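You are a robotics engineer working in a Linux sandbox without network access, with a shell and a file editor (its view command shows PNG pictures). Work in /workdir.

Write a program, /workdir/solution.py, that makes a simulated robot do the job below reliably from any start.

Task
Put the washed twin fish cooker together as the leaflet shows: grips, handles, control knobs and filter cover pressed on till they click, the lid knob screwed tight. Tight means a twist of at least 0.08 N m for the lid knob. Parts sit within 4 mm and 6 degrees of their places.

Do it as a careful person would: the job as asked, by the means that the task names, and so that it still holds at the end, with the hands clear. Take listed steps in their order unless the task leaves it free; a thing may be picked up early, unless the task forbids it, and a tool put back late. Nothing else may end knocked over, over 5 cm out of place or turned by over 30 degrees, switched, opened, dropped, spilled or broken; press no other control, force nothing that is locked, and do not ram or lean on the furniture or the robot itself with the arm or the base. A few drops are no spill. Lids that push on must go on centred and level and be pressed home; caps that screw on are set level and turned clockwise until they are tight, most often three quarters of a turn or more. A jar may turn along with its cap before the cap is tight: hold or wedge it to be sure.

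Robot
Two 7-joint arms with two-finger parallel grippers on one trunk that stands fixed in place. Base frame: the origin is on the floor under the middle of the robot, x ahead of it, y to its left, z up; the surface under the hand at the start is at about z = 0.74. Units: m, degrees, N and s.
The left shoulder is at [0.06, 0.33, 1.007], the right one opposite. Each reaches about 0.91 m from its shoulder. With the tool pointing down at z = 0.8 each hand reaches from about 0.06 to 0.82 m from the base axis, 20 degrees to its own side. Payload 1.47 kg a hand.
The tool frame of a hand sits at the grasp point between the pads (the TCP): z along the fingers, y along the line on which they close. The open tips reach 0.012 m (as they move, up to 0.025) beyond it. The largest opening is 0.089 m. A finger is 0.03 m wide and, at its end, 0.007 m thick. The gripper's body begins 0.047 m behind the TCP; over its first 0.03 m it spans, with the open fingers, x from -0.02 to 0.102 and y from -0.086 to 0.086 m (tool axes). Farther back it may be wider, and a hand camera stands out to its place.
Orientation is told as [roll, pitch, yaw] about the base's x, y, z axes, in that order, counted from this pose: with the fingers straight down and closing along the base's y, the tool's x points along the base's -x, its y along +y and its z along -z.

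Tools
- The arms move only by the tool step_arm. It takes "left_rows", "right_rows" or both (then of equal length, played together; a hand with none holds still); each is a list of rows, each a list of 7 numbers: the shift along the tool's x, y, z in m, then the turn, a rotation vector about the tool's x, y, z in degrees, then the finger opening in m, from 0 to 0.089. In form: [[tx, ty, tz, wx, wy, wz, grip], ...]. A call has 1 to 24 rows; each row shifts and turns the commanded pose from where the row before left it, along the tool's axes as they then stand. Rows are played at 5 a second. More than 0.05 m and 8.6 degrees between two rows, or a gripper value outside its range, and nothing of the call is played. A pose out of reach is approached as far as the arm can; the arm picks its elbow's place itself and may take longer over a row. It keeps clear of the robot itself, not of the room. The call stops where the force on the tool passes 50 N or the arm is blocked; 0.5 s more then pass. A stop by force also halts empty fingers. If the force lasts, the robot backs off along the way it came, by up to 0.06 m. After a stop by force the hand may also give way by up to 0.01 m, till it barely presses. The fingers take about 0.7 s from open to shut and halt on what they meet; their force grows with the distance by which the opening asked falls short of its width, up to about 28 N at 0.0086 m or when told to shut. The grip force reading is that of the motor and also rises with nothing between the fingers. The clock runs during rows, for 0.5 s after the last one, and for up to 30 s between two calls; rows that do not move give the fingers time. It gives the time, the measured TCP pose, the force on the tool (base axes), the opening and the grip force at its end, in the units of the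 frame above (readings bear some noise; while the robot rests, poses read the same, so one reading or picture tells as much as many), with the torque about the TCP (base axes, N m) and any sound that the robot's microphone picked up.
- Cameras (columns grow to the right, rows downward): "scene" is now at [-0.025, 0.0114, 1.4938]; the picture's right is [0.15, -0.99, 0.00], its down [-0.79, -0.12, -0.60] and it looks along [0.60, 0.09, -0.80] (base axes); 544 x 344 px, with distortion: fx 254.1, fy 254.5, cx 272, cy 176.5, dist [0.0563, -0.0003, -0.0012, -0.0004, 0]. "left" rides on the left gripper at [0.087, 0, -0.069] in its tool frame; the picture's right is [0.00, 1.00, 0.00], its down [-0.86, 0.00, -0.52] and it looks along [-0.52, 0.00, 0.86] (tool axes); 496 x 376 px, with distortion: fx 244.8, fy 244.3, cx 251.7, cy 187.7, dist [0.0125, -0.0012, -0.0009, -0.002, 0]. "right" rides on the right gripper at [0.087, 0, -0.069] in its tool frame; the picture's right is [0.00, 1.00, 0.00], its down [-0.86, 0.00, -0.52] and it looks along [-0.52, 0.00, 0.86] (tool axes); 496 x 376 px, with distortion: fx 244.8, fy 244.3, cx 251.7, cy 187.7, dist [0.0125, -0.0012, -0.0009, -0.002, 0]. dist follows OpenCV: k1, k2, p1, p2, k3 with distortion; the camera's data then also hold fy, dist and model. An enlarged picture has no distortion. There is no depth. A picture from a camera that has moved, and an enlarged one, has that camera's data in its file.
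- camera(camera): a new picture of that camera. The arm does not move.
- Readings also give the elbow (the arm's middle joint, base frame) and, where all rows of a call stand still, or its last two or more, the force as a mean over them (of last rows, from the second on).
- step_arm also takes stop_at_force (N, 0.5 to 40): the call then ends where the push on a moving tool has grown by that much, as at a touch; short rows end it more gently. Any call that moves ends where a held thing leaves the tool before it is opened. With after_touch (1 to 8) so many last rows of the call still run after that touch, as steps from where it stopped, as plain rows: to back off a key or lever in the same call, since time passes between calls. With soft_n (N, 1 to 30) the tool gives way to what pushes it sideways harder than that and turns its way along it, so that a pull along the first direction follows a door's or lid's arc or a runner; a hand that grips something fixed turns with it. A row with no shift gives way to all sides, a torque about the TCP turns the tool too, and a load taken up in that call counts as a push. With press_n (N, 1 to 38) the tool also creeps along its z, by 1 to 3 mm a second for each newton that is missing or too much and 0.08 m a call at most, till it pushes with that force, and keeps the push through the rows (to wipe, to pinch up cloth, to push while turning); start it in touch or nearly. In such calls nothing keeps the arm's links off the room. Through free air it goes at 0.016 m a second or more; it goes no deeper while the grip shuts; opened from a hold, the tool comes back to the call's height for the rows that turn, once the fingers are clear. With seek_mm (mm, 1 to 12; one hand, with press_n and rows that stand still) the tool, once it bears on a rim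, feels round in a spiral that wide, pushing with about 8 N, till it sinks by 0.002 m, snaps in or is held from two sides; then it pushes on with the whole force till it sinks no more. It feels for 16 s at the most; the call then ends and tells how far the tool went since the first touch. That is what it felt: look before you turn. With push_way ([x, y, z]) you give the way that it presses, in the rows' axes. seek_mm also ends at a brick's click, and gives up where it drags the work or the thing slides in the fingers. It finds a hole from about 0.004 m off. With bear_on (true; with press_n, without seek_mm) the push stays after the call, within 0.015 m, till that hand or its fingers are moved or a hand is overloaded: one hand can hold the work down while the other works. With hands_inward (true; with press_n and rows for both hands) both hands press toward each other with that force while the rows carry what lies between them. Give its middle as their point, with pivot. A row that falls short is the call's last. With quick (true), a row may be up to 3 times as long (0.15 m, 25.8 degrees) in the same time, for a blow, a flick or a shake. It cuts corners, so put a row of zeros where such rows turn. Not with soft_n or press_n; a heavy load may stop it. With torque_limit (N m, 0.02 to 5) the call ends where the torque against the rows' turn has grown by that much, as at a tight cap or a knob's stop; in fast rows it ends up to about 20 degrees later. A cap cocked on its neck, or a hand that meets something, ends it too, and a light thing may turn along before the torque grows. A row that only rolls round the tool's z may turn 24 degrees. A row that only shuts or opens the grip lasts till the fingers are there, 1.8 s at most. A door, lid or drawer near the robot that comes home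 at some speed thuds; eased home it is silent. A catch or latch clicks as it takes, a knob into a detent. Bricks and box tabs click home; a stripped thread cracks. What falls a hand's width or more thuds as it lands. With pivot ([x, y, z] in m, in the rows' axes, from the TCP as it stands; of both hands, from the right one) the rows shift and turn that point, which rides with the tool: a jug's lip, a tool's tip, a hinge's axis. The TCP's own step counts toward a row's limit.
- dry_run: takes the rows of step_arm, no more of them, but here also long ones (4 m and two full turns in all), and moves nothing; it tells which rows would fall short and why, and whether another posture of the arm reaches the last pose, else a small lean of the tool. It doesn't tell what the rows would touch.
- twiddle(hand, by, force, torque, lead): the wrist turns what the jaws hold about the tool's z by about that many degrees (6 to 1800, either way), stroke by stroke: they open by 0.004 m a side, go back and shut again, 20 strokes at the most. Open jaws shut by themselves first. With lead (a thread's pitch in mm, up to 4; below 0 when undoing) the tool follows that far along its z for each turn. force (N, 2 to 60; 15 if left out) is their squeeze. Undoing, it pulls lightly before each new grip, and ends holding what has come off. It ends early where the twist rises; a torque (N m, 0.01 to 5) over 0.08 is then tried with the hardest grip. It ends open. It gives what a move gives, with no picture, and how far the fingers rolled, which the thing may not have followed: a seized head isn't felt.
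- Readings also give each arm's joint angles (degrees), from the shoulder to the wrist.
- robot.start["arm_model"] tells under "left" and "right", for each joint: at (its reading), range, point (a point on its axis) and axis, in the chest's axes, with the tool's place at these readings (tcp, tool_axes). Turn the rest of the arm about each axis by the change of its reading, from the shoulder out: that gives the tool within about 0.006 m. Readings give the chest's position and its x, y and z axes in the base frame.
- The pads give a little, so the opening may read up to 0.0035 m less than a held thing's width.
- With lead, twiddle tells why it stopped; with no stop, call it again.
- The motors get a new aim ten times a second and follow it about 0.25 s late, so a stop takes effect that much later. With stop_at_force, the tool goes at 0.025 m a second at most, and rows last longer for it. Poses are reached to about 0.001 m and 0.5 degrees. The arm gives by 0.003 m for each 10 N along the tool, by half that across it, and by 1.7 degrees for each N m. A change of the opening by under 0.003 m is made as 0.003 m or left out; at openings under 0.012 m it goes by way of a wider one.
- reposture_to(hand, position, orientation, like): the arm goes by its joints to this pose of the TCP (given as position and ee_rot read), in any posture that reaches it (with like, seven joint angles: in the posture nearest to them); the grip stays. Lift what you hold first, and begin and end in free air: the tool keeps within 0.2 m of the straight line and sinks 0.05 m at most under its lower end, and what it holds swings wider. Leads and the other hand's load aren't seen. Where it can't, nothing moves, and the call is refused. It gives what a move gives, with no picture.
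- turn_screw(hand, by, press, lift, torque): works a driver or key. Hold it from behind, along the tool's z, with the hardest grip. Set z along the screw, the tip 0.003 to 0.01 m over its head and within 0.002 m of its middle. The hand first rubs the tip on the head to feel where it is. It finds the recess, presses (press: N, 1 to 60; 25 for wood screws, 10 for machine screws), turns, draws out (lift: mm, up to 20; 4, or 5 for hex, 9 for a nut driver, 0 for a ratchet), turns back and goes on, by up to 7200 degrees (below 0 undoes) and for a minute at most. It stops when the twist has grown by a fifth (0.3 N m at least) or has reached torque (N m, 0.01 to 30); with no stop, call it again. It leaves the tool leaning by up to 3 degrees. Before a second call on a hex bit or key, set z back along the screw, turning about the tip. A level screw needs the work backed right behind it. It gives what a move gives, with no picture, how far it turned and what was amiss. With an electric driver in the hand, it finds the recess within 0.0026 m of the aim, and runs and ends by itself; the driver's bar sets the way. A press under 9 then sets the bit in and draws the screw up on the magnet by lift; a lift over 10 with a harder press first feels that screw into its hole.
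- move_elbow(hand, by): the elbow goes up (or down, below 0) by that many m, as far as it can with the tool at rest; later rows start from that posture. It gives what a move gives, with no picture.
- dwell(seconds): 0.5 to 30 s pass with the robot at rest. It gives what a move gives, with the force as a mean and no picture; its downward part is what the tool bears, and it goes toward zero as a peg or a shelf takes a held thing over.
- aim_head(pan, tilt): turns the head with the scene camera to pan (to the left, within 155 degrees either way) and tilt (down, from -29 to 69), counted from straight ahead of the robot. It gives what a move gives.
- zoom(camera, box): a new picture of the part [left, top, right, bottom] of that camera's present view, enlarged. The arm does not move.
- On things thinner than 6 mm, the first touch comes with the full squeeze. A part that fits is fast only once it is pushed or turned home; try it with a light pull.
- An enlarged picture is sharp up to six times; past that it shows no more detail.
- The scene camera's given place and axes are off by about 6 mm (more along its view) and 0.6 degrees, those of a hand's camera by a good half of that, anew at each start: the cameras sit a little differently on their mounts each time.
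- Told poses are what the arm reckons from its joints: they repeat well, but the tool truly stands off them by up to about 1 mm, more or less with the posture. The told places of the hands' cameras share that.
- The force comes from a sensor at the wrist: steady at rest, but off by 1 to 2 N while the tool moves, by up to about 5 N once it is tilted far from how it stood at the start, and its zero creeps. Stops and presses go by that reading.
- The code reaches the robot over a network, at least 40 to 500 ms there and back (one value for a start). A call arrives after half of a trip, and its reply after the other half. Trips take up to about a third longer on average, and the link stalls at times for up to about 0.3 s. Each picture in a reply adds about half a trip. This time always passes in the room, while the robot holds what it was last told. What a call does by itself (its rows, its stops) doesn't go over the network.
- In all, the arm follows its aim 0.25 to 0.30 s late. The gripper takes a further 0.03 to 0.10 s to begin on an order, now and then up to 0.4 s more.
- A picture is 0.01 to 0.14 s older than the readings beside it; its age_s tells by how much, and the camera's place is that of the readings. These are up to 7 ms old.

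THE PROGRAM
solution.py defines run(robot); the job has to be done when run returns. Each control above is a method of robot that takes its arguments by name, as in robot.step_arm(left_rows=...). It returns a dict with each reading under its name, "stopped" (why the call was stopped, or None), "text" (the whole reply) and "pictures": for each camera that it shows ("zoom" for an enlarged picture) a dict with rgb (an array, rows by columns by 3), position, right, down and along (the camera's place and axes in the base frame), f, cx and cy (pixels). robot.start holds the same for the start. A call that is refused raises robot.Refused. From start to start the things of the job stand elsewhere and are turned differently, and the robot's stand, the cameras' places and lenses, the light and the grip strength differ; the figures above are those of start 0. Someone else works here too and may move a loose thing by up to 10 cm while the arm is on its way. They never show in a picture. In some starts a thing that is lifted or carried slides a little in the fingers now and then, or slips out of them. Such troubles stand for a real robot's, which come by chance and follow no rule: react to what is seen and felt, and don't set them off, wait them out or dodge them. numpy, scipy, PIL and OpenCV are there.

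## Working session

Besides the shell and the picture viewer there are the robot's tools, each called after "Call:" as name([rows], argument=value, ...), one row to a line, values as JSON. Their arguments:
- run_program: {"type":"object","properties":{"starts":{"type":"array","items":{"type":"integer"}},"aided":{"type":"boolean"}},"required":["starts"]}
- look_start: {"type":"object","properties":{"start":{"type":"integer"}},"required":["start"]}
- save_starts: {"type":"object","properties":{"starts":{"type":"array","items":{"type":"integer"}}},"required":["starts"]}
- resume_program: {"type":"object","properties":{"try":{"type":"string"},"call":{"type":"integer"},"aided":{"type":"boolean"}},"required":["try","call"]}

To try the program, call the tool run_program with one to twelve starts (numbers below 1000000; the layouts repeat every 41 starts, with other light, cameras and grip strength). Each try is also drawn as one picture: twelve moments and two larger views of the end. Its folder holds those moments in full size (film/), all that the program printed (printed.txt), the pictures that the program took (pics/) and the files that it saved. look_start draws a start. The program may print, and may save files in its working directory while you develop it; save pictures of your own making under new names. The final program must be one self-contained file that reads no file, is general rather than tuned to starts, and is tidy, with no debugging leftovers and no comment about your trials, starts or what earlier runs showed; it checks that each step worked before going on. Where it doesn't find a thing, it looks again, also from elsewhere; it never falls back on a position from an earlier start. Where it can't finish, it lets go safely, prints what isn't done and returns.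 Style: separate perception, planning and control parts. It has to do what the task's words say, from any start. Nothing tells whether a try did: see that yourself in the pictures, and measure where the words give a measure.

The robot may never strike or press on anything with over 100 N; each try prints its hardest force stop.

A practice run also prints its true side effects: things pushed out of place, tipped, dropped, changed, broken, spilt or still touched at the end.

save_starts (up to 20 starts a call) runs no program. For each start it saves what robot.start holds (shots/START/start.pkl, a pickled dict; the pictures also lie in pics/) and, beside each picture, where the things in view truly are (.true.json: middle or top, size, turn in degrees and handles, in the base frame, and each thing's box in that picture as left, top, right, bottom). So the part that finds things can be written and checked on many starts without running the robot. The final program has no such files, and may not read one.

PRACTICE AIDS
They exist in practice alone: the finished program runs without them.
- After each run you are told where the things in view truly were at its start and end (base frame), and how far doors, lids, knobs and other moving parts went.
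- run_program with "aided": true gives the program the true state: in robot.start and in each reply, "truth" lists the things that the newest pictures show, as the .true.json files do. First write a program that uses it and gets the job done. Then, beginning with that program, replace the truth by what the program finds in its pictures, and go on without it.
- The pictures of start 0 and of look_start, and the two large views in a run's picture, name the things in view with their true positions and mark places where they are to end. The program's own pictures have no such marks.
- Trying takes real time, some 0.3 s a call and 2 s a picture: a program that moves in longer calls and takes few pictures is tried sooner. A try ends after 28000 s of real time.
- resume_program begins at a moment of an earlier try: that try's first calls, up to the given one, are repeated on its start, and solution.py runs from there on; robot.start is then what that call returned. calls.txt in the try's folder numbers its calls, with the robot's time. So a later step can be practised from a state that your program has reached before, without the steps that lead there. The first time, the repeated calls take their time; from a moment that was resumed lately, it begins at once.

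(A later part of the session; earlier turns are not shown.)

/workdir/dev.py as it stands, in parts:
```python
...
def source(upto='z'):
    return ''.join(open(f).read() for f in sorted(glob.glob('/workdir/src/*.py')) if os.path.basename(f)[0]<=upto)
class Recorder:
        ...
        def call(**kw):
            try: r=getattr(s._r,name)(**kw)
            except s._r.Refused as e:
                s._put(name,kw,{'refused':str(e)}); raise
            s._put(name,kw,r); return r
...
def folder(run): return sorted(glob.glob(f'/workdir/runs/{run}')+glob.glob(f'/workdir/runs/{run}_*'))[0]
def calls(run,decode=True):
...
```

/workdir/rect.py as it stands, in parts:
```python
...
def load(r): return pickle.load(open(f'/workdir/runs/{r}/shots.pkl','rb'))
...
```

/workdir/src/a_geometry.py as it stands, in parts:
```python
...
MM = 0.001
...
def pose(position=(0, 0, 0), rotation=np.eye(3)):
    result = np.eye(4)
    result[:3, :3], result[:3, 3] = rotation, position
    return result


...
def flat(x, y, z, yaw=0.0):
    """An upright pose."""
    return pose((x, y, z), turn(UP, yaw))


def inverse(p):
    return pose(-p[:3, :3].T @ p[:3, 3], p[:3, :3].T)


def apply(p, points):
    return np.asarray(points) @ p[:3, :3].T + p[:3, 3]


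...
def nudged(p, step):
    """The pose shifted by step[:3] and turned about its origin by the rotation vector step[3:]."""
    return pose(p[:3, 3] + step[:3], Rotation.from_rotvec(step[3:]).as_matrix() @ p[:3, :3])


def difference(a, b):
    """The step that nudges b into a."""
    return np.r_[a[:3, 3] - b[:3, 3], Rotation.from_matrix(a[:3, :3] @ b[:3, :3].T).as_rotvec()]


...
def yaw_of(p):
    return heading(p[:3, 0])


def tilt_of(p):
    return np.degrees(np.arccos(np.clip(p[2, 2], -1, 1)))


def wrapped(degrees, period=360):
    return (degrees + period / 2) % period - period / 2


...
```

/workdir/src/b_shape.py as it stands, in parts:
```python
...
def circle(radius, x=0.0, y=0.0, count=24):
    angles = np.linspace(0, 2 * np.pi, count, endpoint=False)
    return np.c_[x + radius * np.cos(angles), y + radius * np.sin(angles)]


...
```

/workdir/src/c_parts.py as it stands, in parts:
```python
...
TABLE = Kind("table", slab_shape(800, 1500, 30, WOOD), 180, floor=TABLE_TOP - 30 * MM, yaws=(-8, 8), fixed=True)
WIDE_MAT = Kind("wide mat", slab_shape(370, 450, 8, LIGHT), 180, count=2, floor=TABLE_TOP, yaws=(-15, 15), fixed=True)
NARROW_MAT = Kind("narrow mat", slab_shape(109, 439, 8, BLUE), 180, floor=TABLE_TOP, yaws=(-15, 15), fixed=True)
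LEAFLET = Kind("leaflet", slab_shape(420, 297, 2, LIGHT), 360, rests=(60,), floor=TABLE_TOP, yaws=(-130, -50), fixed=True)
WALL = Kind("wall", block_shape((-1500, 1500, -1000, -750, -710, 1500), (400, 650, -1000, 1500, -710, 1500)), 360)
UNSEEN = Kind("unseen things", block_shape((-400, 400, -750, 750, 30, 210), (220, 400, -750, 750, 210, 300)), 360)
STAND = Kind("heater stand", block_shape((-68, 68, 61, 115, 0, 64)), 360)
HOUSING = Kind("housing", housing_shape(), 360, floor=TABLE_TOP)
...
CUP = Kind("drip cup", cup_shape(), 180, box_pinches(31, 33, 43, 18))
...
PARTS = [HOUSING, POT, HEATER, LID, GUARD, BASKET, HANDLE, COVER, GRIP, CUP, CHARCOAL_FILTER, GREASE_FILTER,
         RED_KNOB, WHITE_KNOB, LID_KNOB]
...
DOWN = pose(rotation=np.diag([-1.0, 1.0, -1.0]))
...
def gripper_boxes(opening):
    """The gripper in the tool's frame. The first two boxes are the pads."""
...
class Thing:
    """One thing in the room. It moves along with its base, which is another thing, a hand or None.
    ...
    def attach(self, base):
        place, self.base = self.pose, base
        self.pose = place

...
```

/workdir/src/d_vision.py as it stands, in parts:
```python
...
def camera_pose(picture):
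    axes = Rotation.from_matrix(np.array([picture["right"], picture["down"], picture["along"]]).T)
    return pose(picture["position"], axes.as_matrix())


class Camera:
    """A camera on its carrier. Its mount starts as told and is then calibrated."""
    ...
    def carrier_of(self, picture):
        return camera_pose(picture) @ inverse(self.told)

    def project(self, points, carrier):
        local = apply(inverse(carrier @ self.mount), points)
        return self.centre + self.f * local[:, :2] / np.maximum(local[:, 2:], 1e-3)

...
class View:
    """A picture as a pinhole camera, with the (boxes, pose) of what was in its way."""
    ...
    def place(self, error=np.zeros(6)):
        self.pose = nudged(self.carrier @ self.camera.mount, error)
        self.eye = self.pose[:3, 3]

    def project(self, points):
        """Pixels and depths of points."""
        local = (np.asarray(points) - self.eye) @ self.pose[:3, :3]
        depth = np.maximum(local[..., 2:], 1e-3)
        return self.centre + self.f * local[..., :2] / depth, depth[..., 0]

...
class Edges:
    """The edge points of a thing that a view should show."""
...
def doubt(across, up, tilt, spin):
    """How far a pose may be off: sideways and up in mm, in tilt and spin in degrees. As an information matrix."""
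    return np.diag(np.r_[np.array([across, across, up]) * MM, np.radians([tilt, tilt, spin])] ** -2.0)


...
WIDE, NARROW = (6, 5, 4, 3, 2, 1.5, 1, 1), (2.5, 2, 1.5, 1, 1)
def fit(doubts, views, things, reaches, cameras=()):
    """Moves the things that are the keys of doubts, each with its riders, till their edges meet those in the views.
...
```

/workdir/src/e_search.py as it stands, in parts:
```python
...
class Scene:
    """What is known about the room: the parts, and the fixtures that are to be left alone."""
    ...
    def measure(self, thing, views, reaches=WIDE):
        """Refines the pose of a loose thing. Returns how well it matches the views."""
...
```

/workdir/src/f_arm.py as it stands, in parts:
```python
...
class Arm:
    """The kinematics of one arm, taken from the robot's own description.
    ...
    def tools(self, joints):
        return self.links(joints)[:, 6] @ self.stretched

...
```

```bash
cd /workdir && cat > tmp/rp.py <<'E'
"""replay helpers: views of a run by call number, snapshots, overlays"""
import sys,time,json,glob,pickle; sys.path.insert(0,'/workdir'); sys.path.insert(0,'/workdir/tmp')
import dev
exec(dev.source('h'))
KINDS={k.name:k for k in PARTS+[TABLE,WIDE_MAT,NARROW_MAT,LEAFLET,WALL,UNSEEN,STAND]}
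TN={'housing':'fish cooker housing','pot':'enamel oil pot','heater':'heater unit','guard':'element guard','basket':'small fry basket','lid':'fish cooker lid','red knob':'red heat knob','white knob':'white timer knob','handle':'basket handle'}
def tool_of(st,h): return pose(st[h+'_position'],Rotation.from_euler('xyz',st[h+'_ee_rot'],degrees=True).as_matrix())@DOWN
def mmv(v,d=1): return '('+' '.join(f'{x/MM:.{d}f}' for x in v)+')'
def ps(p,d=0): return f"{mmv(p[:3,3],d)}y{yaw_of(p):.{d}f}t{tilt_of(p):.{d}f}"
def dv(a,b,frame=None):
    d=difference(a,b); R=np.eye(3) if frame is None else frame[:3,:3].T
    return mmv(R@d[:3])+'['+' '.join(f'{x:.1f}' for x in np.degrees(R@d[3:]))+']'
def start_truth(n):
    out=[]
    for f in sorted(glob.glob(f'/workdir/shots/{n%41}/pics/*.true.json')): out+=json.load(open(f))['things']
    return out
def terr(th,truth,num=False):
    c=[t for t in truth if t['name']==TN.get(th.kind.name,th.kind.name)]
    if not c: return None if num else ''
    b=th.boxes; m=apply(th.pose,(b[:,0].min(0)+b[:,1].max(0))/2)
    t=min(c,key=lambda t:np.linalg.norm(m-t['centre']))
    if num: return np.r_[(m-t['centre'])/MM,wrapped(yaw_of(th.pose)-t['yaw'],max(th.kind.period,1)),tilt_of(th.pose)-t['tilt']]
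    return f"ERR{mmv(m-t['centre'],1)}y{wrapped(yaw_of(th.pose)-t['yaw'],max(th.kind.period,1)):.1f}t{tilt_of(th.pose):.0f}/{t['tilt']}"
class Run:
    def __init__(s,run,origin=None):
        s.dir=dev.folder(run); s.C=dev.calls(run,False); s.start=int(s.dir.split('start')[-1].split('_')[0])
        st=(dev.calls(origin,False) if origin else s.C)[0][2]; P={k:s.dec(p) for k,p in st['pictures'].items()}
        s.cams={h:Camera(P[h],tool_of(st,h)) for h in('left','right')}; s.first=P; s.looks=[]
        try:
            with open(s.dir+'/looks.pkl','rb') as f:
                while True: s.looks.append(pickle.load(f))
        except (EOFError,FileNotFoundError): pass
    def dec(s,p): return {**p,'rgb':cv2.imdecode(p['png'],1)}
    def readings(s,n):
        while 'left_position' not in s.C[n][2]: n-=1
        return s.C[n][2]
    def truth(s,n):
        t=s.C[n][2].get('truth') or []
        return t.get('things',[]) if isinstance(t,dict) else t
    def pics(s,a=0,b=10**9,side=None): return [n for n,(k,kw,r) in enumerate(s.C) if k in('camera','zoom') and a<=n<=b and kw['camera']!='scene' and side in(None,kw['camera'])]
    def view(s,n):
        k,kw,r=s.C[n]; h=kw['camera']; p=s.dec(list(r['pictures'].values())[0])
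        if h=='scene': return View(p,Camera(p,np.eye(4)),np.eye(4))
        cam=s.cams[h]; T=cam.carrier_of(p); w=s.readings(n)[h+'_gripper_width']
        v=View(p,cam,T,[(gripper_boxes(w)[:9],T)]); v.n=n; v.side=h; v.width=w; return v
    def state(s,k): return pickle.load(open(f'{s.dir}/state_{k}.pkl','rb'))
    def scene(s,sn,mounts=True):
        al=[Thing(KINDS[n],p) for n,p,b,st in sn['things']]
        for t,(n,p,b,st) in zip(al,sn['things']): t.seat=st; t.attach(None if b is None else al[b])
        sc=Scene(); sc.parts,sc.fixtures=al[:sn['n']],al[sn['n']:]
        if mounts:
            for h,m in zip(('left','right'),sn['mounts']): s.cams[h].mount=m
        return sc
    def look(s,n): return [l for l in s.looks if l[1]<=n][-1]
def overlay(view,things,scale=1,gamma=0.7,reach=1.0,only=None,dot=5):
    im=((view.rgb[...,::-1]/255.)**gamma*255).astype('u1')
    if scale!=1: im=cv2.resize(im,None,fx=scale,fy=scale,interpolation=cv2.INTER_CUBIC)
    im=np.ascontiguousarray(im)
    for t in only or things:
        e=Edges(t,view,things)
        if len(e.local)<1: continue
        pts,g,o,tr=e.measure(reach*MM)
        for p,k in zip(view.project(pts)[0],tr):
            q=(p+0.5)*scale-0.5; cv2.circle(im,(int(q[0]*8),int(q[1]*8)),dot,(0,255,0) if k>0.3 else (0,0,255),-1,cv2.LINE_AA,3)
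    return im
def tile(ims,cols,name='tmp/m.png'):
    h=max(i.shape[0] for i in ims); w=max(i.shape[1] for i in ims); rows=-(-len(ims)//cols); out=np.zeros((rows*h,cols*w,3),'u1')
    for k,i in enumerate(ims): out[k//cols*h:k//cols*h+i.shape[0],k%cols*w:k%cols*w+i.shape[1]]=i
    cv2.imwrite('/workdir/'+name,out)
E
cat > tmp/show.py <<'E'
"""show.py RUN scale cols call... : overlays of the state after the look at these calls"""
from rp import *
R=Run(sys.argv[1]); sc=float(sys.argv[2]); ims=[]
for n in map(int,sys.argv[4:]):
    l=[l for l in R.looks if any(v[0]==n for v in l[2])]; l=l[-1] if l else R.look(n)
    S=R.scene(l[3]); im=overlay(R.view(n),S.parts,sc); cv2.putText(im,f'{n} {l[0]}',(4,14),0,0.5,(0,255,255),1); ims.append(im)
tile(ims,int(sys.argv[3]))
E
cd tmp && python3 -c "
from rp import *
R=Run('022_start0'); print(R.pics(0,90))" && python3 show.py 022_start0 1.6 2 38 41 44 47
```

```text
[4, 5, 7, 8, 10, 11, 16, 17, 20, 21, 23, 24, 27, 28, 30, 31, 35, 39, 43, 47, 50, 51, 52, 53, 56, 66, 71, 73, 77, 85, 89]Traceback (most recent call last):
  File "/workdir/tmp/show.py", line 5, in <module>
    l=[l for l in R.looks if any(v[0]==n for v in l[2])]; l=l[-1] if l else R.look(n)
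                                                                            ~~~~~~^^^
  File "/workdir/tmp/rp.py", line 54, in look
    def look(s,n): return [l for l in s.looks if l[1]<=n][-1]
                          ~~~~~~~~~~~~~~~~~~~~~~~~~~~~~~~^^^^
IndexError: list index out of range
```

```bash
cd /workdir/tmp && sed -i 's/l=l\[-1\] if l else R.look(n)/l=l[-1] if l else [x for x in R.looks if x[1]>=n][0]/' show.py && python3 show.py 022_start0 1.6 2 35 39 43 47
```

```text
(no output)
```

View /workdir/tmp/m.png

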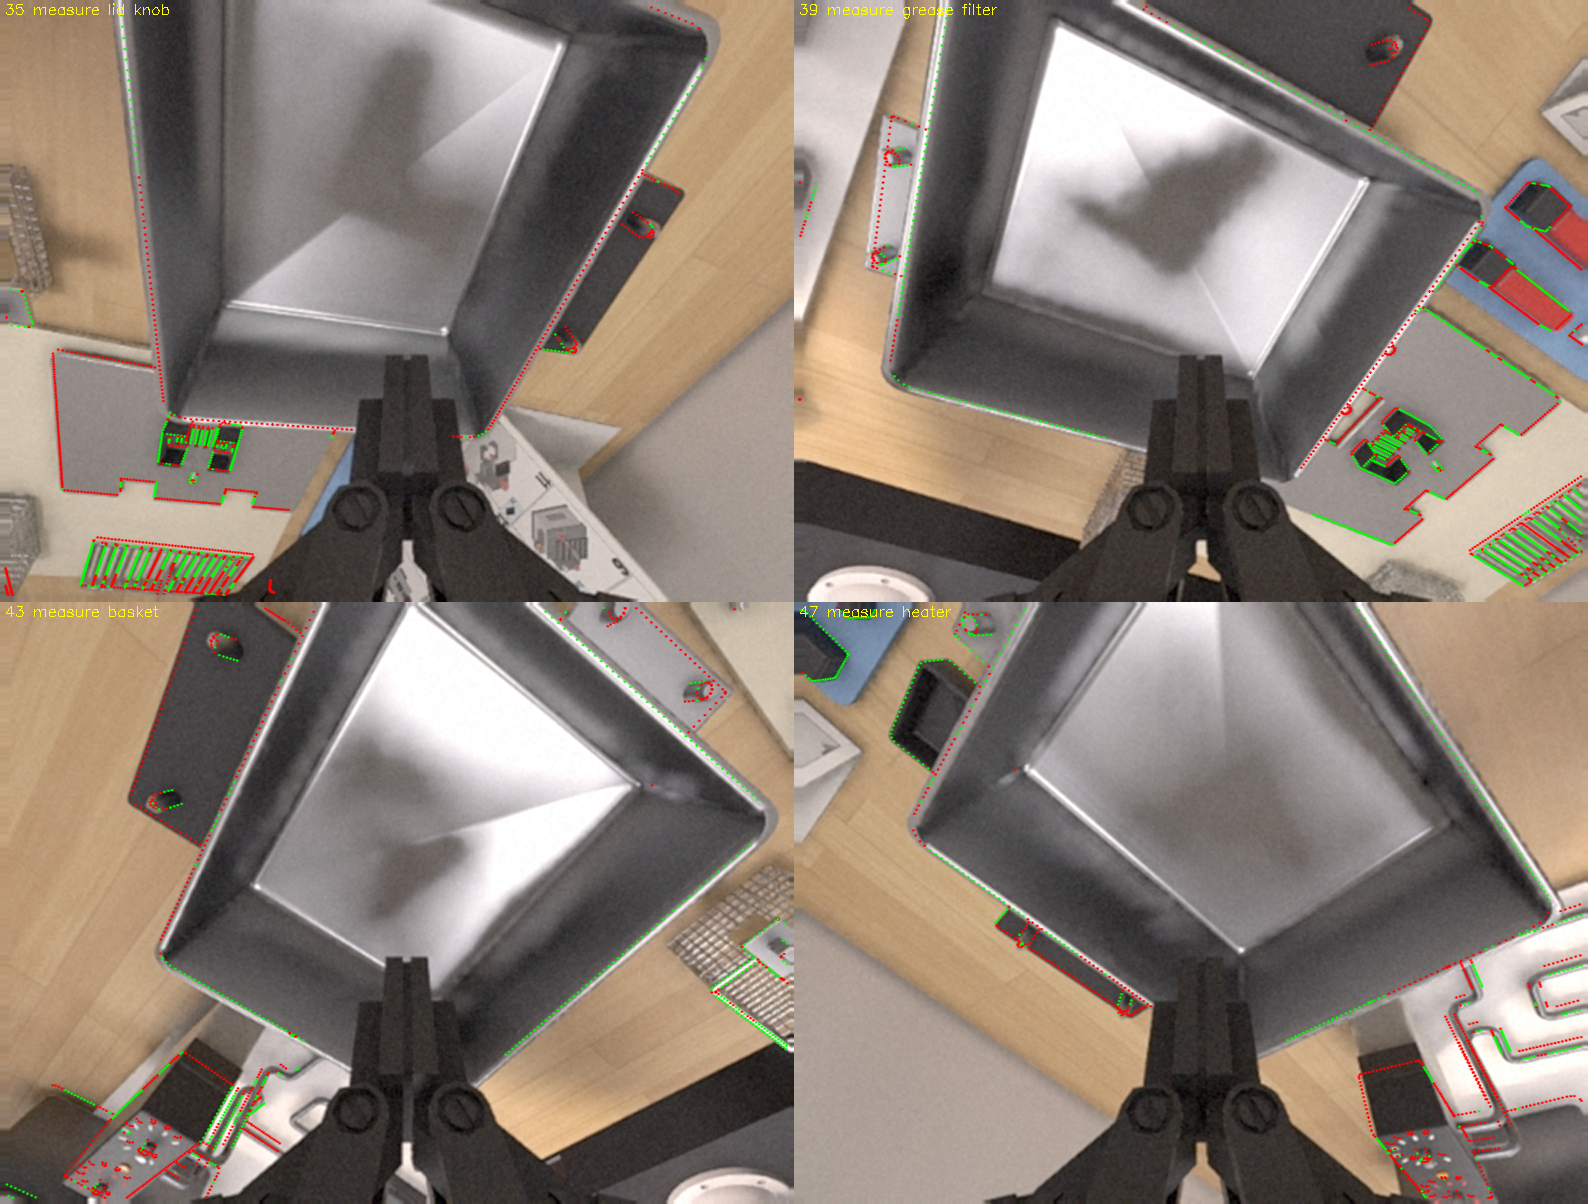

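```bash
cd /workdir/tmp && cat > cal1.py <<'E'
from rp import *
def true_things(n):
    out=[]; seen=[]
    inv={TN.get(k.name,k.name):k for k in PARTS}
    for t in start_truth(n):
        if t['name'] in inv and t['centre'] not in seen and t['tilt']==0:
            seen.append(t['centre']); k=inv[t['name']]; b=k.shape.boxes; c=(b[:,0].min(0)+b[:,1].max(0))/2
            out.append(Thing(k,flat(*t['centre'][:2],t['foot_top_z'][0],t['yaw'])@pose((-c[0],-c[1],0))))
    return out
if __name__=='__main__':
  for run in sys.argv[1:]:
    R=Run(run); V=[R.view(n) for n in R.pics(0,47 if run.startswith('022') else 999)]
    th=true_things(R.start); cams=list(R.cams.values())
    for rep in range(3):
        t0=time.time(); s=fit({t:doubt(0.4,0.2,0.05,0.1) for t in true_things(R.start)} if 0 else {t:doubt(0.4,0.2,0.05,0.1) for t in th},V,th,WIDE if rep==0 else NARROW,cams)
        print(run,len(V),[dv(c.mount,c.told) for c in cams],f'{time.time()-t0:.1f}s',' '.join(f'{t.kind.name[:4]}{v:.2f}' for t,v in s.items()))
    tr=start_truth(R.start); print(np.round(np.array([terr(t,tr,True)[:4] for t in th]).T,1))
E
python3 cal1.py 022_start0 020_start0
```

```text
022_start0 20 ['(0.6 -0.4 3.4)[-0.1 -0.1 0.1]', '(3.5 2.3 1.8)[-0.0 -0.4 0.0]'] 2.2s hous0.49 pot0.70 heat0.56 guar0.44 bask0.48 bask0.43 drip0.53 lid0.63 grea0.60 char0.61 whit0.59 hand0.67 side0.80 hand0.72 side0.70
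022_start0 20 ['(0.2 -0.3 3.9)[-0.1 -0.1 0.1]', '(3.6 1.7 1.2)[-0.1 -0.3 0.0]'] 1.4s hous0.51 pot0.70 heat0.56 guar0.43 bask0.49 bask0.51 drip0.53 lid0.61 grea0.49 char0.52 whit0.60 hand0.63 side0.82 hand0.59 side0.73
022_start0 20 ['(-0.3 -0.8 3.9)[-0.2 0.0 0.1]', '(3.9 1.0 1.0)[-0.2 -0.2 -0.1]'] 1.4s hous0.52 pot0.70 heat0.59 guar0.45 bask0.54 bask0.54 drip0.53 lid0.61 grea0.50 char0.59 whit0.60 hand0.63 side0.83 hand0.60 side0.80
[[ 0.   0.1 -0.1  0.3 -0.4 -1.4 -0.3  0.5  0.7 -0.4  0.4  0.7 -0.2  0.8
   0.1]
 [-0.2  0.2 -0.3  0.1  0.7 -0.6 -0.2  0.1 -0.  -0.3 -0.2  0.4  0.3  0.4
  -0.4]
 [ 0.5  0.2  0.2 -0.8 -0.1  0.2 -0.4 -0.5  0.6  0.3  0.1 -0.2 -0.3 -0.3
  -0.3]
 [ 0.2  0.2 -0.1  0.3 -0.3  0.2  0.   0.   0.   0.   0.   0.  -0.1  0.1
   0.1]]
020_start0 16 ['(1.9 -0.8 4.4)[-0.1 -0.3 0.1]', '(1.1 0.7 -1.3)[-0.5 0.3 0.3]'] 1.7s hous0.50 pot0.72 heat0.62 guar0.47 bask0.51 bask0.41 drip0.55 lid0.79 grea0.71 char0.73 whit0.58 hand0.82 side0.83 hand0.89 side0.79
020_start0 16 ['(0.8 -1.3 4.4)[-0.2 -0.2 0.1]', '(1.0 -0.0 -1.0)[-0.6 0.4 0.2]'] 1.1s hous0.56 pot0.73 heat0.64 guar0.46 bask0.54 bask0.44 drip0.55 lid0.80 grea0.70 char0.77 whit0.58 hand0.82 side0.84 hand0.89 side0.86
020_start0 16 ['(-0.2 -1.8 4.2)[-0.3 -0.1 0.0]', '(0.4 0.1 -1.2)[-0.5 0.4 0.2]'] 1.0s hous0.56 pot0.74 heat0.66 guar0.48 bask0.55 bask0.45 drip0.54 lid0.80 grea0.70 char0.78 whit0.57 hand0.83 side0.84 hand0.89 side0.88
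[[-0.2  0.2  0.2  1.1 -0.9 -0.  -0.4 -0.4 -0.2 -0.5  0.5 -0.  -0.3  0.3
  -0. ]
 [ 0.1  0.4 -0.3 -0.2  0.7 -0.7 -0.2  0.6 -0.2 -0.5 -0.1  0.5 -0.1  0.4
  -0.7]
 [ 0.3 -0.1 -0.1 -0.6 -0.1 -0.1 -0.5 -0.2  0.6  0.3  0.2 -0.2 -0.2 -0.2
  -0. ]
 [ 0.2  0.2 -0.1  0.1 -0.2  0.  -0.  -0.1 -0.  -0.   0.   0.1 -0.1  0.
   0.1]]
```

```bash
cd /workdir/tmp && python3 - <<'E'
from rp import *
R=Run('022_start0')
for n in R.pics(0,90):
    k,kw,r=R.C[n]; v=R.view(n); prev=R.C[n-1]
    h=kw['camera']; p=list(r['pictures'].values())[0]
    before=R.view(n-1).carrier if prev[0] in('camera','zoom') else tool_of(R.readings(n-1),h)
    print(n,k,h,prev[0],dv(v.carrier,before),'age',p.get('age_s'),'left_position' in r, r.get('clock'), R.readings(n-1).get('clock'))
E
```

```text
4 camera right step_arm (-1.5 0.8 -0.4)[-0.0 -0.1 -0.1] age 0.035 False None 8.8
5 zoom right camera (-0.0 0.0 0.0)[-0.0 0.0 -0.0] age 0.034 False None 8.8
7 camera right reposture_to (-1.6 1.5 -0.1)[0.0 -0.0 -0.1] age 0.034 False None 13.3
8 zoom right camera (0.0 -0.0 0.1)[-0.0 -0.0 -0.0] age 0.033 False None 13.3
10 camera right reposture_to (-2.0 1.1 -0.8)[0.0 0.0 0.0] age 0.026 False None 16.4
11 zoom right camera (0.1 -0.1 -0.1)[-0.0 0.0 -0.0] age 0.024 False None 16.4
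16 camera left step_arm (0.9 0.5 -0.2)[0.0 -0.1 0.0] age 0.025 False None 23.9
17 zoom left camera (0.0 0.0 0.0)[-0.0 0.0 -0.0] age 0.034 False None 23.9
20 camera left step_arm (0.8 0.7 -0.2)[0.0 -0.0 -0.0] age 0.043 False None 28.6
21 zoom left camera (-0.0 -0.0 -0.0)[-0.0 -0.0 0.0] age 0.028 False None 28.6
23 camera left reposture_to (0.6 1.0 -0.1)[0.1 -0.0 -0.0] age 0.047 False None 31.8
24 zoom left camera (-0.0 0.0 0.0)[-0.0 0.0 -0.0] age 0.046 False None 31.8
27 camera left step_arm (0.6 1.1 -0.1)[0.0 -0.0 -0.0] age 0.024 False None 37.0
28 zoom left camera (0.0 -0.0 -0.0)[0.0 -0.0 0.0] age 0.032 False None 37.0
30 camera left reposture_to (0.9 1.0 -0.1)[0.1 0.0 -0.1] age 0.039 False None 39.1
31 zoom left camera (0.2 -0.3 0.0)[0.0 0.0 -0.0] age 0.048 False None 39.1
35 camera left step_arm (0.1 0.5 -0.1)[-0.0 -0.0 -0.0] age 0.017 False None 62.7
39 camera left step_arm (0.3 0.9 -0.2)[0.1 -0.1 0.0] age 0.04 False None 68.7
43 camera left step_arm (0.7 0.5 -0.2)[-0.0 -0.0 0.0] age 0.02 False None 74.8
47 camera left step_arm (0.5 0.0 -0.3)[-0.0 0.0 -0.0] age 0.044 False None 80.7
50 camera left reposture_to (0.7 0.1 -0.9)[-0.1 -0.1 -0.1] age 0.019 False None 88.7
51 zoom left camera (-0.1 0.0 0.1)[0.0 -0.0 0.0] age 0.028 False None 88.7
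52 camera left zoom (-0.0 0.1 -0.0)[0.0 -0.0 0.0] age 0.028 False None 88.7
53 zoom left camera (-0.0 -0.0 -0.0)[-0.0 0.0 0.0] age 0.047 False None 88.7
56 zoom left step_arm (0.9 0.5 0.0)[-0.0 -0.1 -0.0] age 0.034 False None 95.4
66 zoom left step_arm (0.6 -0.0 -0.5)[-0.0 -0.0 -0.0] age 0.031 False None 115.8
71 camera left step_arm (0.8 -0.0 -0.3)[-0.1 -0.0 -0.1] age 0.048 False None 123.6
73 camera left step_arm (0.6 0.2 -0.1)[-0.1 -0.1 -0.1] age 0.025 False None 125.0
77 camera left step_arm (0.7 -0.0 -0.1)[-0.1 -0.1 0.0] age 0.034 False None 128.7
85 camera left step_arm (0.6 0.2 -0.3)[-0.1 -0.1 -0.1] age 0.044 False None 137.4
89 camera left step_arm (0.6 0.3 -0.1)[-0.1 -0.0 0.0] age 0.029 False None 141.3
```

```bash
cd /workdir/tmp && python3 - <<'E'
from rp import *
R=Run('022_start0')
print([ (mmv(c.told[:3,3],2)) for c in R.cams.values()])
for n in R.pics(0,300):
    k,kw,r=R.C[n]; prev=R.C[n-1]
    if prev[0] in('camera','zoom'): continue
    h=kw['camera']; p=list(r['pictures'].values())[0]
    T=tool_of(R.readings(n-1),h); m=inverse(T)@camera_pose(p)
    print(n,k,h,prev[0],mmv(m[:3,3],2),dv(m,R.cams[h].told),mmv(T[:3,3],0),round(yaw_of(T)))
print(R.C[3][2]['text'][:900]); print(R.C[4][2].keys(), R.C[4][2]['text'])
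E
```

```text
['(86.50 0.25 -70.00)', '(87.16 0.48 -68.51)']
4 camera right step_arm (85.97 -0.90 -68.71) (-1.2 -1.4 -0.2)[-0.1 0.1 0.1] (659 -58 1089) 24
7 camera right reposture_to (85.77 -1.05 -69.18) (-1.4 -1.5 -0.7)[-0.1 0.0 0.1] (635 -302 1088) 3
10 camera right reposture_to (85.22 -0.90 -68.59) (-1.9 -1.4 -0.1)[0.0 -0.0 0.0] (376 -268 1089) 11
16 camera left step_arm (86.72 -0.56 -69.67) (0.2 -0.8 0.3)[0.1 0.0 0.0] (387 67 1088) -39
20 camera left step_arm (86.98 -0.42 -69.55) (0.5 -0.7 0.4)[0.0 0.0 0.0] (577 257 1087) -8
23 camera left reposture_to (87.17 -0.19 -69.60) (0.7 -0.4 0.4)[0.0 0.1 0.1] (342 480 1087) 28
27 camera left step_arm (87.41 -0.37 -69.47) (0.9 -0.6 0.5)[0.0 0.0 0.0] (563 618 1086) 30
30 camera left reposture_to (87.55 0.55 -69.40) (1.1 0.3 0.6)[0.0 0.1 0.1] (411 748 1087) 50
35 camera left step_arm (86.90 0.53 -69.91) (0.4 0.3 0.1)[-0.0 -0.0 -0.0] (602 261 959) 113
39 camera left step_arm (87.05 -0.34 -69.95) (0.5 -0.6 0.0)[0.0 0.1 -0.0] (602 260 960) 33
43 camera left step_arm (86.51 -0.62 -69.75) (0.0 -0.9 0.3)[-0.0 0.0 -0.0] (602 261 960) -48
47 camera left step_arm (86.15 0.04 -69.73) (-0.3 -0.2 0.3)[0.0 0.0 0.0] (602 260 960) -127
50 camera left reposture_to (86.84 -0.20 -69.20) (0.3 -0.5 0.8)[0.0 0.1 0.1] (344 647 1020) -46
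56 zoom left step_arm (86.73 -0.68 -70.07) (0.2 -0.9 -0.1)[0.0 0.0 0.0] (341 647 843) -45
66 zoom left step_arm (86.53 -0.31 -69.59) (0.0 -0.6 0.4)[0.0 0.0 0.0] (694 132 950) -82
71 camera left step_arm (86.53 -0.36 -69.79) (0.0 -0.6 0.2)[0.0 0.1 0.1] (692 132 877) -82
73 camera left step_arm (86.28 -0.19 -70.01) (-0.2 -0.4 -0.0)[0.1 0.1 0.1] (692 133 876) -82
77 camera left step_arm (86.53 -0.31 -69.99) (0.0 -0.6 0.0)[0.1 0.1 0.0] (692 134 875) -81
85 camera left step_arm (86.30 -0.14 -69.84) (-0.2 -0.4 0.2)[0.1 0.1 0.1] (693 137 880) -82
89 camera left step_arm (86.15 -0.37 -70.00) (-0.4 -0.6 -0.0)[0.0 0.1 -0.0] (692 133 876) -82
91 camera left step_arm (86.49 -0.29 -69.80) (-0.0 -0.5 0.2)[0.0 0.1 0.0] (692 135 874) -81
95 camera left step_arm (86.79 -0.07 -69.95) (0.3 -0.3 0.0)[0.0 0.1 0.1] (692 133 854) -82
99 camera left step_arm (86.12 -0.63 -70.03) (-0.4 -0.9 -0.0)[0.1 0.1 -0.0] (691 137 855) -80
102 camera left step_arm (86.59 -0.28 -70.14) (0.1 -0.5 -0.1)[0.1 0.0 0.1] (692 139 855) -80
110 camera left step_arm (86.04 -0.17 -69.50) (-0.5 -0.4 0.5)[0.0 0.0 0.1] (691 147 899) -80
113 camera left reposture_to (86.55 0.65 -69.85) (0.0 0.4 0.2)[0.0 0.0 0.1] (342 492 1020) 145
119 zoom left step_arm (86.65 0.49 -69.84) (0.1 0.2 0.2)[-0.1 0.1 0.1] (338 498 814) 144
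128 zoom left step_arm (87.06 0.24 -69.81) (0.6 -0.0 0.2)[0.0 0.1 0.0] (555 402 901) 100
133 camera left step_arm (87.04 0.18 -69.55) (0.5 -0.1 0.5)[-0.0 0.1 -0.0] (559 402 873) 100
136 camera left step_arm (86.98 -0.04 -69.85) (0.5 -0.3 0.2)[-0.0 0.1 -0.0] (560 401 874) 100
141 camera left step_arm (87.17 -0.00 -70.05) (0.7 -0.3 -0.0)[-0.0 0.1 -0.0] (562 400 875) 100
144 camera left step_arm (87.01 0.53 -69.61) (0.5 0.3 0.4)[0.0 0.1 -0.0] (560 402 873) 100
148 camera left step_arm (87.23 0.21 -69.95) (0.7 -0.0 0.0)[-0.0 0.1 0.0] (560 402 874) 100
159 zoom left step_arm (87.01 0.49 -70.13) (0.5 0.2 -0.1)[0.0 0.0 -0.0] (558 405 895) 100
162 camera left reposture_to (87.15 0.91 -69.89) (0.6 0.7 0.1)[0.1 0.1 0.1] (330 592 1020) 87
165 zoom left step_arm (87.19 0.21 -70.05) (0.7 -0.0 -0.0)[0.0 0.1 0.1] (334 593 811) 88
176 camera left step_arm (86.18 -0.47 -70.15) (-0.3 -0.7 -0.2)[-0.0 0.0 0.0] (611 125 903) -80
181 camera left step_arm (86.25 -0.27 -69.75) (-0.3 -0.5 0.2)[0.1 0.0 0.0] (607 127 869) -79
183 camera left step_arm (86.54 -0.46 -69.80) (0.0 -0.7 0.2)[0.1 0.1 0.0] (606 128 869) -79
190 camera left step_arm (86.40 -0.43 -69.80) (-0.1 -0.7 0.2)[0.0 0.0 0.1] (606 129 893) -79
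clock: 8.8
left_position: [0.4698, 0.6201, 1.1573]
left_ee_rot: [0.0, 19.9, -145.0]
left_wrist_force: [-0.2, -0.1, -0.2]
left_mean force: [-0.24, -0.17, -0.18]
left_moment: [0.03, -0.05, 0.01]
left_gripper_width: 0.0887
left_finger_force: 0.1
left_joint angles: [-33.0, -10.1, -2.1, 103.2, -0.3, 67.0, 0.0]
left_elbow: [0.059, 0.332, 1.3051]
right_position: [0.659, -0.0579, 1.0887]
right_ee_rot: [-0.1, 28.1, -155.7]
right_wrist_force: [0.0, 0.4, -0.3]
right_mean force: [-0.06, 0.35, -0.4]
right_moment: [-0.07, 0.0, -0.05]
right_gripper_width: 0.0
right_finger_force: 22.3
right_joint angles: [65.7, 20.6, -50.0, 88.8, 22.2, 50.5, -12.9]
right_elbow: [0.1521, -0.2239, 1.2691]
right joints allow a turn about the tool's z of: [200.0, -170.0]
chest position: [0.0002, 0.0001, 1.0071]
chest axes: [[1.0, 0.0, 0.0], [0.0, 1.0, 0.0], [0.0, 0.0, 1.0]]
head pan, tilt: [8.4, 52.8]
dict_keys(['stopped', 'text', 'taken', 'truth', 'pictures']) taken
```

```bash
cd /workdir/tmp && cat > cal2.py <<'E'
from cal1 import *
R=Run('022_start0'); tr=start_truth(0)
for mode in('pic','read'):
    for c in R.cams.values(): c.mount=c.told
    def view(n):
        v=R.view(n)
        if mode=='read': v.carrier=tool_of(R.readings(n),v.side); v.place()
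        return v
    V=[view(n) for n in R.pics(0,56)]
    th=true_things(0); cams=list(R.cams.values())
    for rep in range(6):
        s=fit({t:doubt(0.4,0.2,0.05,0.1) for t in th},V,th,WIDE if rep==0 else NARROW,cams)
        if rep in(2,5): print(mode,[dv(c.mount,c.told) for c in cams],' '.join(f'{t.kind.name[:4]}{v:.2f}' for t,v in s.items()))
    for n,name in((51,'drip cup'),(56,'drip cup'),(66,'housing'),(71,'housing'),(77,'housing'),(114,'side grip'),(119,'side grip'),(163,'side grip'),(165,'side grip')):
        v=view(n); th=true_things(0); t=min([t for t in th if t.kind.name==name],key=lambda t:np.linalg.norm(t.middle-v.eye))
        if name!='drip cup': th=[x for x in th if x.kind is not CUP]
        p=t.pose; a=fit({t:doubt(4,3,3,4)},[v],th,WIDE)[t]; e1=terr(t,tr); t.pose=p; b=fit({t:doubt(4,0.3,0.1,4)},[v],th,WIDE)[t]
        print('  ',n,name,f'{a:.2f}',e1,f'{b:.2f}',terr(t,tr))
E
python3 cal2.py
```

```text
pic ['(0.0 -0.7 4.2)[-0.1 0.0 0.1]', '(3.9 0.9 1.2)[-0.2 -0.2 -0.1]'] hous0.52 pot0.69 heat0.61 guar0.45 bask0.53 bask0.53 drip0.59 lid0.61 grea0.50 char0.59 whit0.59 hand0.63 side0.82 hand0.60 side0.85
pic ['(-0.1 -0.7 4.4)[-0.1 0.0 0.1]', '(3.5 2.1 0.9)[-0.2 0.0 0.1]'] hous0.54 pot0.69 heat0.62 guar0.49 bask0.56 bask0.57 drip0.58 lid0.73 grea0.61 char0.66 whit0.60 hand0.75 side0.82 hand0.78 side0.86
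   51 drip cup 0.94 ERR(0.2 0.0 1.6)y0.4t0/0 0.89 ERR(-0.1 0.4 -0.4)y0.4t0/0
   56 drip cup 0.90 ERR(0.1 0.3 0.2)y0.3t1/0 0.88 ERR(0.1 0.4 -0.4)y-0.0t0/0
   66 housing 0.51 ERR(-0.1 0.1 -1.0)y0.4t2/0 0.48 ERR(-0.9 0.6 0.3)y0.6t0/0
   71 housing 0.45 ERR(-0.9 -0.6 -2.1)y0.5t2/0 0.26 ERR(-1.4 0.4 0.5)y0.6t0/0
   77 housing 0.48 ERR(-0.9 -0.7 -1.9)y0.6t2/0 0.29 ERR(-2.0 0.4 0.5)y1.0t0/0
   114 side grip 0.50 ERR(0.1 2.5 -0.1)y0.5t0/0 0.50 ERR(0.1 2.5 -0.3)y0.5t0/0
   119 side grip 0.00 ERR(0.0 0.0 -0.3)y0.0t0/0 0.00 ERR(0.0 0.0 -0.3)y0.0t0/0
   163 side grip 0.93 ERR(0.8 -0.1 -0.4)y-0.2t7/0 0.84 ERR(0.9 1.2 -0.2)y-0.2t0/0
   165 side grip 0.94 ERR(0.7 1.5 0.2)y-0.2t0/0 0.93 ERR(0.7 1.3 -0.2)y-0.2t0/0
read ['(0.5 -1.3 4.7)[-0.1 0.1 0.1]', '(2.3 0.6 0.8)[-0.3 0.0 0.2]'] hous0.54 pot0.69 heat0.63 guar0.49 bask0.50 bask0.55 drip0.58 lid0.81 grea0.72 char0.81 whit0.59 hand0.82 side0.82 hand0.88 side0.85
read ['(0.3 -1.4 4.6)[-0.1 0.1 0.1]', '(2.5 0.7 0.9)[-0.3 0.0 0.2]'] hous0.54 pot0.69 heat0.63 guar0.49 bask0.50 bask0.56 drip0.59 lid0.81 grea0.72 char0.81 whit0.60 hand0.83 side0.82 hand0.88 side0.85
   51 drip cup 0.93 ERR(0.0 0.0 2.0)y0.5t0/0 0.86 ERR(-0.3 0.5 -0.4)y0.4t0/0
   56 drip cup 0.91 ERR(0.1 -0.1 -0.0)y0.3t1/0 0.89 ERR(0.1 -0.1 -0.4)y-0.1t0/0
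   66 housing 0.48 ERR(-0.3 0.4 -1.0)y0.3t1/0 0.48 ERR(-1.0 0.2 0.4)y0.6t0/0
   71 housing 0.45 ERR(-1.1 -1.0 -2.0)y0.6t2/0 0.28 ERR(-1.0 -0.2 0.5)y0.5t0/0
   77 housing 0.48 ERR(-0.9 -1.0 -1.9)y0.6t2/0 0.29 ERR(-1.9 0.0 0.5)y0.9t0/0
   114 side grip 0.50 ERR(0.1 2.4 -0.1)y0.4t0/0 0.04 ERR(0.0 0.5 -0.3)y0.2t0/0
   119 side grip 0.00 ERR(0.0 0.0 -0.3)y0.0t0/0 0.00 ERR(0.0 0.0 -0.3)y0.0t0/0
   163 side grip 0.49 ERR(-0.2 0.5 -0.2)y-1.4t1/0 0.84 ERR(-0.1 0.9 -0.2)y-0.1t0/0
   165 side grip 0.94 ERR(0.2 1.2 -0.0)y-0.1t0/0 0.94 ERR(0.2 1.1 -0.3)y-0.1t0/0
```

```bash
cd /workdir/tmp && cat > cal3.py <<'E'
from cal1 import *
for k in map(int,sys.argv[1:]):
  R=Run(f'020_start{k}')
  for mode in('pic','read'):
    for c in R.cams.values(): c.mount=c.told
    def view(n):
        v=R.view(n)
        if mode=='read': v.carrier=tool_of(R.readings(n),v.side); v.place()
        return v
    V=[view(n) for n in R.pics()]
    th=true_things(k); cams=list(R.cams.values())
    for rep in range(3):
        s=fit({t:doubt(0.4,0.2,0.05,0.1) for t in th},V,th,WIDE if rep==0 else NARROW,cams)
    print(k,mode,[dv(c.mount,c.told) for c in cams],f'{np.mean(list(s.values())):.3f}')
E
(python3 cal3.py 0 1 2 3 4 > o1 & python3 cal3.py 5 6 7 8 9 > o2; wait; cat o1 o2)
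```

```text
0 pic ['(-0.2 -1.8 4.2)[-0.3 -0.1 0.0]', '(0.4 0.1 -1.2)[-0.5 0.4 0.2]'] 0.683
0 read ['(0.5 -2.4 4.4)[-0.2 0.0 0.0]', '(0.6 -1.1 -0.4)[-0.5 0.3 0.1]'] 0.684
1 pic ['(2.2 -1.2 0.5)[-0.1 0.4 -0.1]', '(-1.8 3.7 0.6)[0.1 0.1 0.4]'] 0.695
1 read ['(2.1 -0.1 0.6)[-0.1 0.3 -0.0]', '(-1.1 4.1 1.1)[0.0 -0.0 0.4]'] 0.701
2 pic ['(1.5 1.6 -3.5)[0.1 -0.1 -0.0]', '(3.7 3.3 -3.3)[0.1 -0.3 0.1]'] 0.678
2 read ['(1.0 1.7 -3.4)[0.2 -0.0 0.0]', '(1.9 5.2 -5.0)[0.2 0.1 0.1]'] 0.645
3 pic ['(4.1 -0.4 -1.7)[0.0 -0.4 0.1]', '(-0.9 -0.2 -0.0)[-0.1 -0.3 -0.5]'] 0.651
3 read ['(4.4 -0.2 -1.9)[-0.0 -0.2 0.1]', '(0.0 0.4 -0.4)[-0.2 -0.0 -0.4]'] 0.651
4 pic ['(3.8 1.1 -2.5)[-0.2 0.4 0.4]', '(6.9 -3.8 -3.1)[-0.2 -0.5 -0.4]'] 0.517
4 read ['(3.4 0.6 -2.7)[-0.1 0.5 0.4]', '(5.6 -3.5 -3.6)[-0.2 -0.4 -0.3]'] 0.506
5 pic ['(-2.1 -2.4 2.6)[-0.1 -0.0 -0.2]', '(-7.0 -13.4 -9.9)[-1.1 1.3 -0.2]'] 0.662
5 read ['(-2.5 -2.0 2.5)[-0.2 -0.0 -0.2]', '(0.9 -13.0 -6.6)[-1.1 0.3 -0.3]'] 0.669
6 pic ['(-1.6 2.0 2.9)[-0.1 0.0 0.1]', '(0.7 -1.1 3.1)[-0.4 -0.1 0.3]'] 0.718
6 read ['(-1.6 1.5 2.3)[-0.0 0.1 0.1]', '(-0.7 -1.9 2.5)[-0.4 -0.1 0.3]'] 0.715
7 pic ['(-4.2 -1.2 -0.5)[-0.1 -0.1 0.0]', '(2.1 -2.6 -2.5)[-0.0 0.1 -0.1]'] 0.706
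7 read ['(-3.3 -1.2 -0.3)[-0.2 0.0 -0.0]', '(1.5 -4.9 -2.5)[-0.1 0.3 -0.1]'] 0.707
8 pic ['(0.4 -3.1 0.4)[0.4 0.0 -0.1]', '(-0.6 1.8 -3.9)[0.5 0.2 -0.0]'] 0.672
8 read ['(-1.2 -2.6 -0.1)[0.3 0.2 -0.1]', '(0.4 1.7 -4.4)[0.3 0.2 -0.0]'] 0.693
9 pic ['(0.4 -1.1 -0.3)[0.1 0.3 0.0]', '(-4.5 3.9 4.4)[0.4 -0.6 0.1]'] 0.692
9 read ['(0.6 0.2 -0.2)[0.2 0.2 0.0]', '(-3.1 2.5 3.7)[0.2 -0.5 0.0]'] 0.693
```

```bash
cd /workdir/tmp && python3 - <<'E'
from rp import *
nom=pose((0.087,0,-0.069),np.eye(3))
for run in ('022_start0','020_start6','020_start7'):
  R=Run(run)
  arms={h:Arm(R.C[0][2],h,(0,)) for h in R.cams}
  for n in R.pics(0,170):
    k,kw,r=R.C[n]; prev=R.C[n-1]
    if prev[0]!='reposture_to': continue
    h=kw['camera']; p=list(r['pictures'].values())[0]
    G=pose(prev[1]['position'],Rotation.from_euler('xyz',prev[1]['orientation'],degrees=True).as_matrix())@DOWN
    m=R.cams[h].told.copy(); m[:3,3]=nom[:3,3]
    print(run,n,h,'read-goal',dv(tool_of(prev[2],h),G),'pic-goal',dv(camera_pose(p)@inverse(m),G),'fk-goal',dv(arms[h].tools(prev[2][h+'_joint angles'])[0],G))
E
```

```text
022_start0 7 right read-goal (0.1 0.1 -0.9)[0.1 -0.2 0.2] pic-goal (-1.1 1.2 -1.3)[0.1 -0.2 0.1] fk-goal (0.4 0.1 -0.5)[0.0 -0.2 0.1]
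022_start0 10 right read-goal (-0.0 0.1 0.3)[0.2 0.1 0.1] pic-goal (-1.6 0.7 -0.9)[0.2 0.1 0.1] fk-goal (0.2 0.3 -0.2)[0.1 0.2 0.2]
022_start0 23 left read-goal (0.2 0.2 -0.3)[0.0 0.1 -0.1] pic-goal (0.1 0.5 0.3)[0.1 0.1 -0.1] fk-goal (0.0 0.6 -0.8)[-0.0 0.2 -0.1]
022_start0 30 left read-goal (-0.2 0.6 -0.5)[-0.2 -0.1 0.1] pic-goal (0.3 0.7 0.1)[-0.1 -0.1 -0.0] fk-goal (-0.3 1.1 -0.9)[-0.2 -0.1 0.1]
022_start0 50 left read-goal (1.8 -0.4 0.0)[0.1 -0.1 -0.0] pic-goal (2.0 -0.1 0.1)[0.0 -0.1 -0.1] fk-goal (1.5 -0.1 -0.2)[0.0 -0.1 0.1]
022_start0 113 left read-goal (0.1 -0.0 0.1)[0.2 -0.0 0.4] pic-goal (0.7 0.1 0.9)[0.1 -0.0 0.2] fk-goal (0.7 0.1 0.5)[0.2 -0.1 0.3]
022_start0 162 left read-goal (-0.8 0.4 -0.1)[-0.1 0.1 0.0] pic-goal (-0.0 0.5 0.7)[0.0 0.1 -0.0] fk-goal (-0.3 0.7 0.4)[-0.0 0.0 0.1]
```

```bash
cd /workdir/tmp && cat > cal4.py <<'E'
from cal1 import *
import rp
for k in sys.argv[1:]:
  R=Run(k); out=[]
  ns=R.pics(0,56,'left') if k.startswith('022') else R.pics(side='left')
  V=[R.view(n) for n in ns]; pic=[v.carrier for v in V]; rd=[tool_of(R.readings(n),'left') for n in ns]
  cam=R.cams['left']; th=true_things(R.start)
  fit({t:doubt(0.4,0.2,0.05,0.1) for t in th},V,th,WIDE,[cam]); m0=cam.mount
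  d0=rp.doubt
  rp.doubt=lambda a,b,c,d: d0(0.02,0.02,0.005,0.005) if a==0.4 and c==0.07 else d0(a,b,c,d)
  for al in(-1,0,1,2):
    cam.mount=m0; th=true_things(R.start)
    for v,a,b in zip(V,pic,rd): v.carrier=nudged(b,al*difference(a,b)); v.place()
    for rep in range(2): s=fit({t:doubt(0.4,0.2,0.05,0.1) for t in th},V,th,NARROW,[cam])
    tr=[Edges(t,v,th) for t in th for v in V]; tr=np.concatenate([e.measure(0.5*MM)[3] for e in tr if len(e.local)>3])
    out.append(f'{tr.mean():.3f}')
  rp.doubt=d0
  print(k,out)
E
(python3 cal4.py 022_start0 020_start{0,1,2,3} > o1 & python3 cal4.py 020_start{5,6,7,8,9} > o2; wait; cat o1 o2)
```

```text
022_start0 ['0.544', '0.611', '0.634', '0.612']
020_start0 ['0.452', '0.650', '0.657', '0.641']
020_start1 ['0.648', '0.667', '0.665', '0.521']
020_start2 ['0.584', '0.617', '0.616', '0.610']
020_start3 ['0.534', '0.635', '0.635', '0.626']
020_start5 ['0.663', '0.674', '0.674', '0.630']
020_start6 ['0.651', '0.669', '0.679', '0.664']
020_start7 ['0.556', '0.643', '0.691', '0.652']
020_start8 ['0.662', '0.671', '0.665', '0.631']
020_start9 ['0.634', '0.657', '0.655', '0.617']
```

```bash
cd /workdir/tmp && cat > v1.py <<'E'
from cal1 import *
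R=Run('022_start0'); cam=R.cams['left']; cam.mount=nudged(cam.told,np.r_[np.array([-0.1,-0.7,4.4])*MM,np.radians([-0.1,0,0.1])])
th=[t for t in true_things(0) if t.kind is HOUSING]
tile([overlay(R.view(n),th,1.6) for n in (66,71,35,47)],2)
E
python3 v1.py
```

```text
(no output)
```

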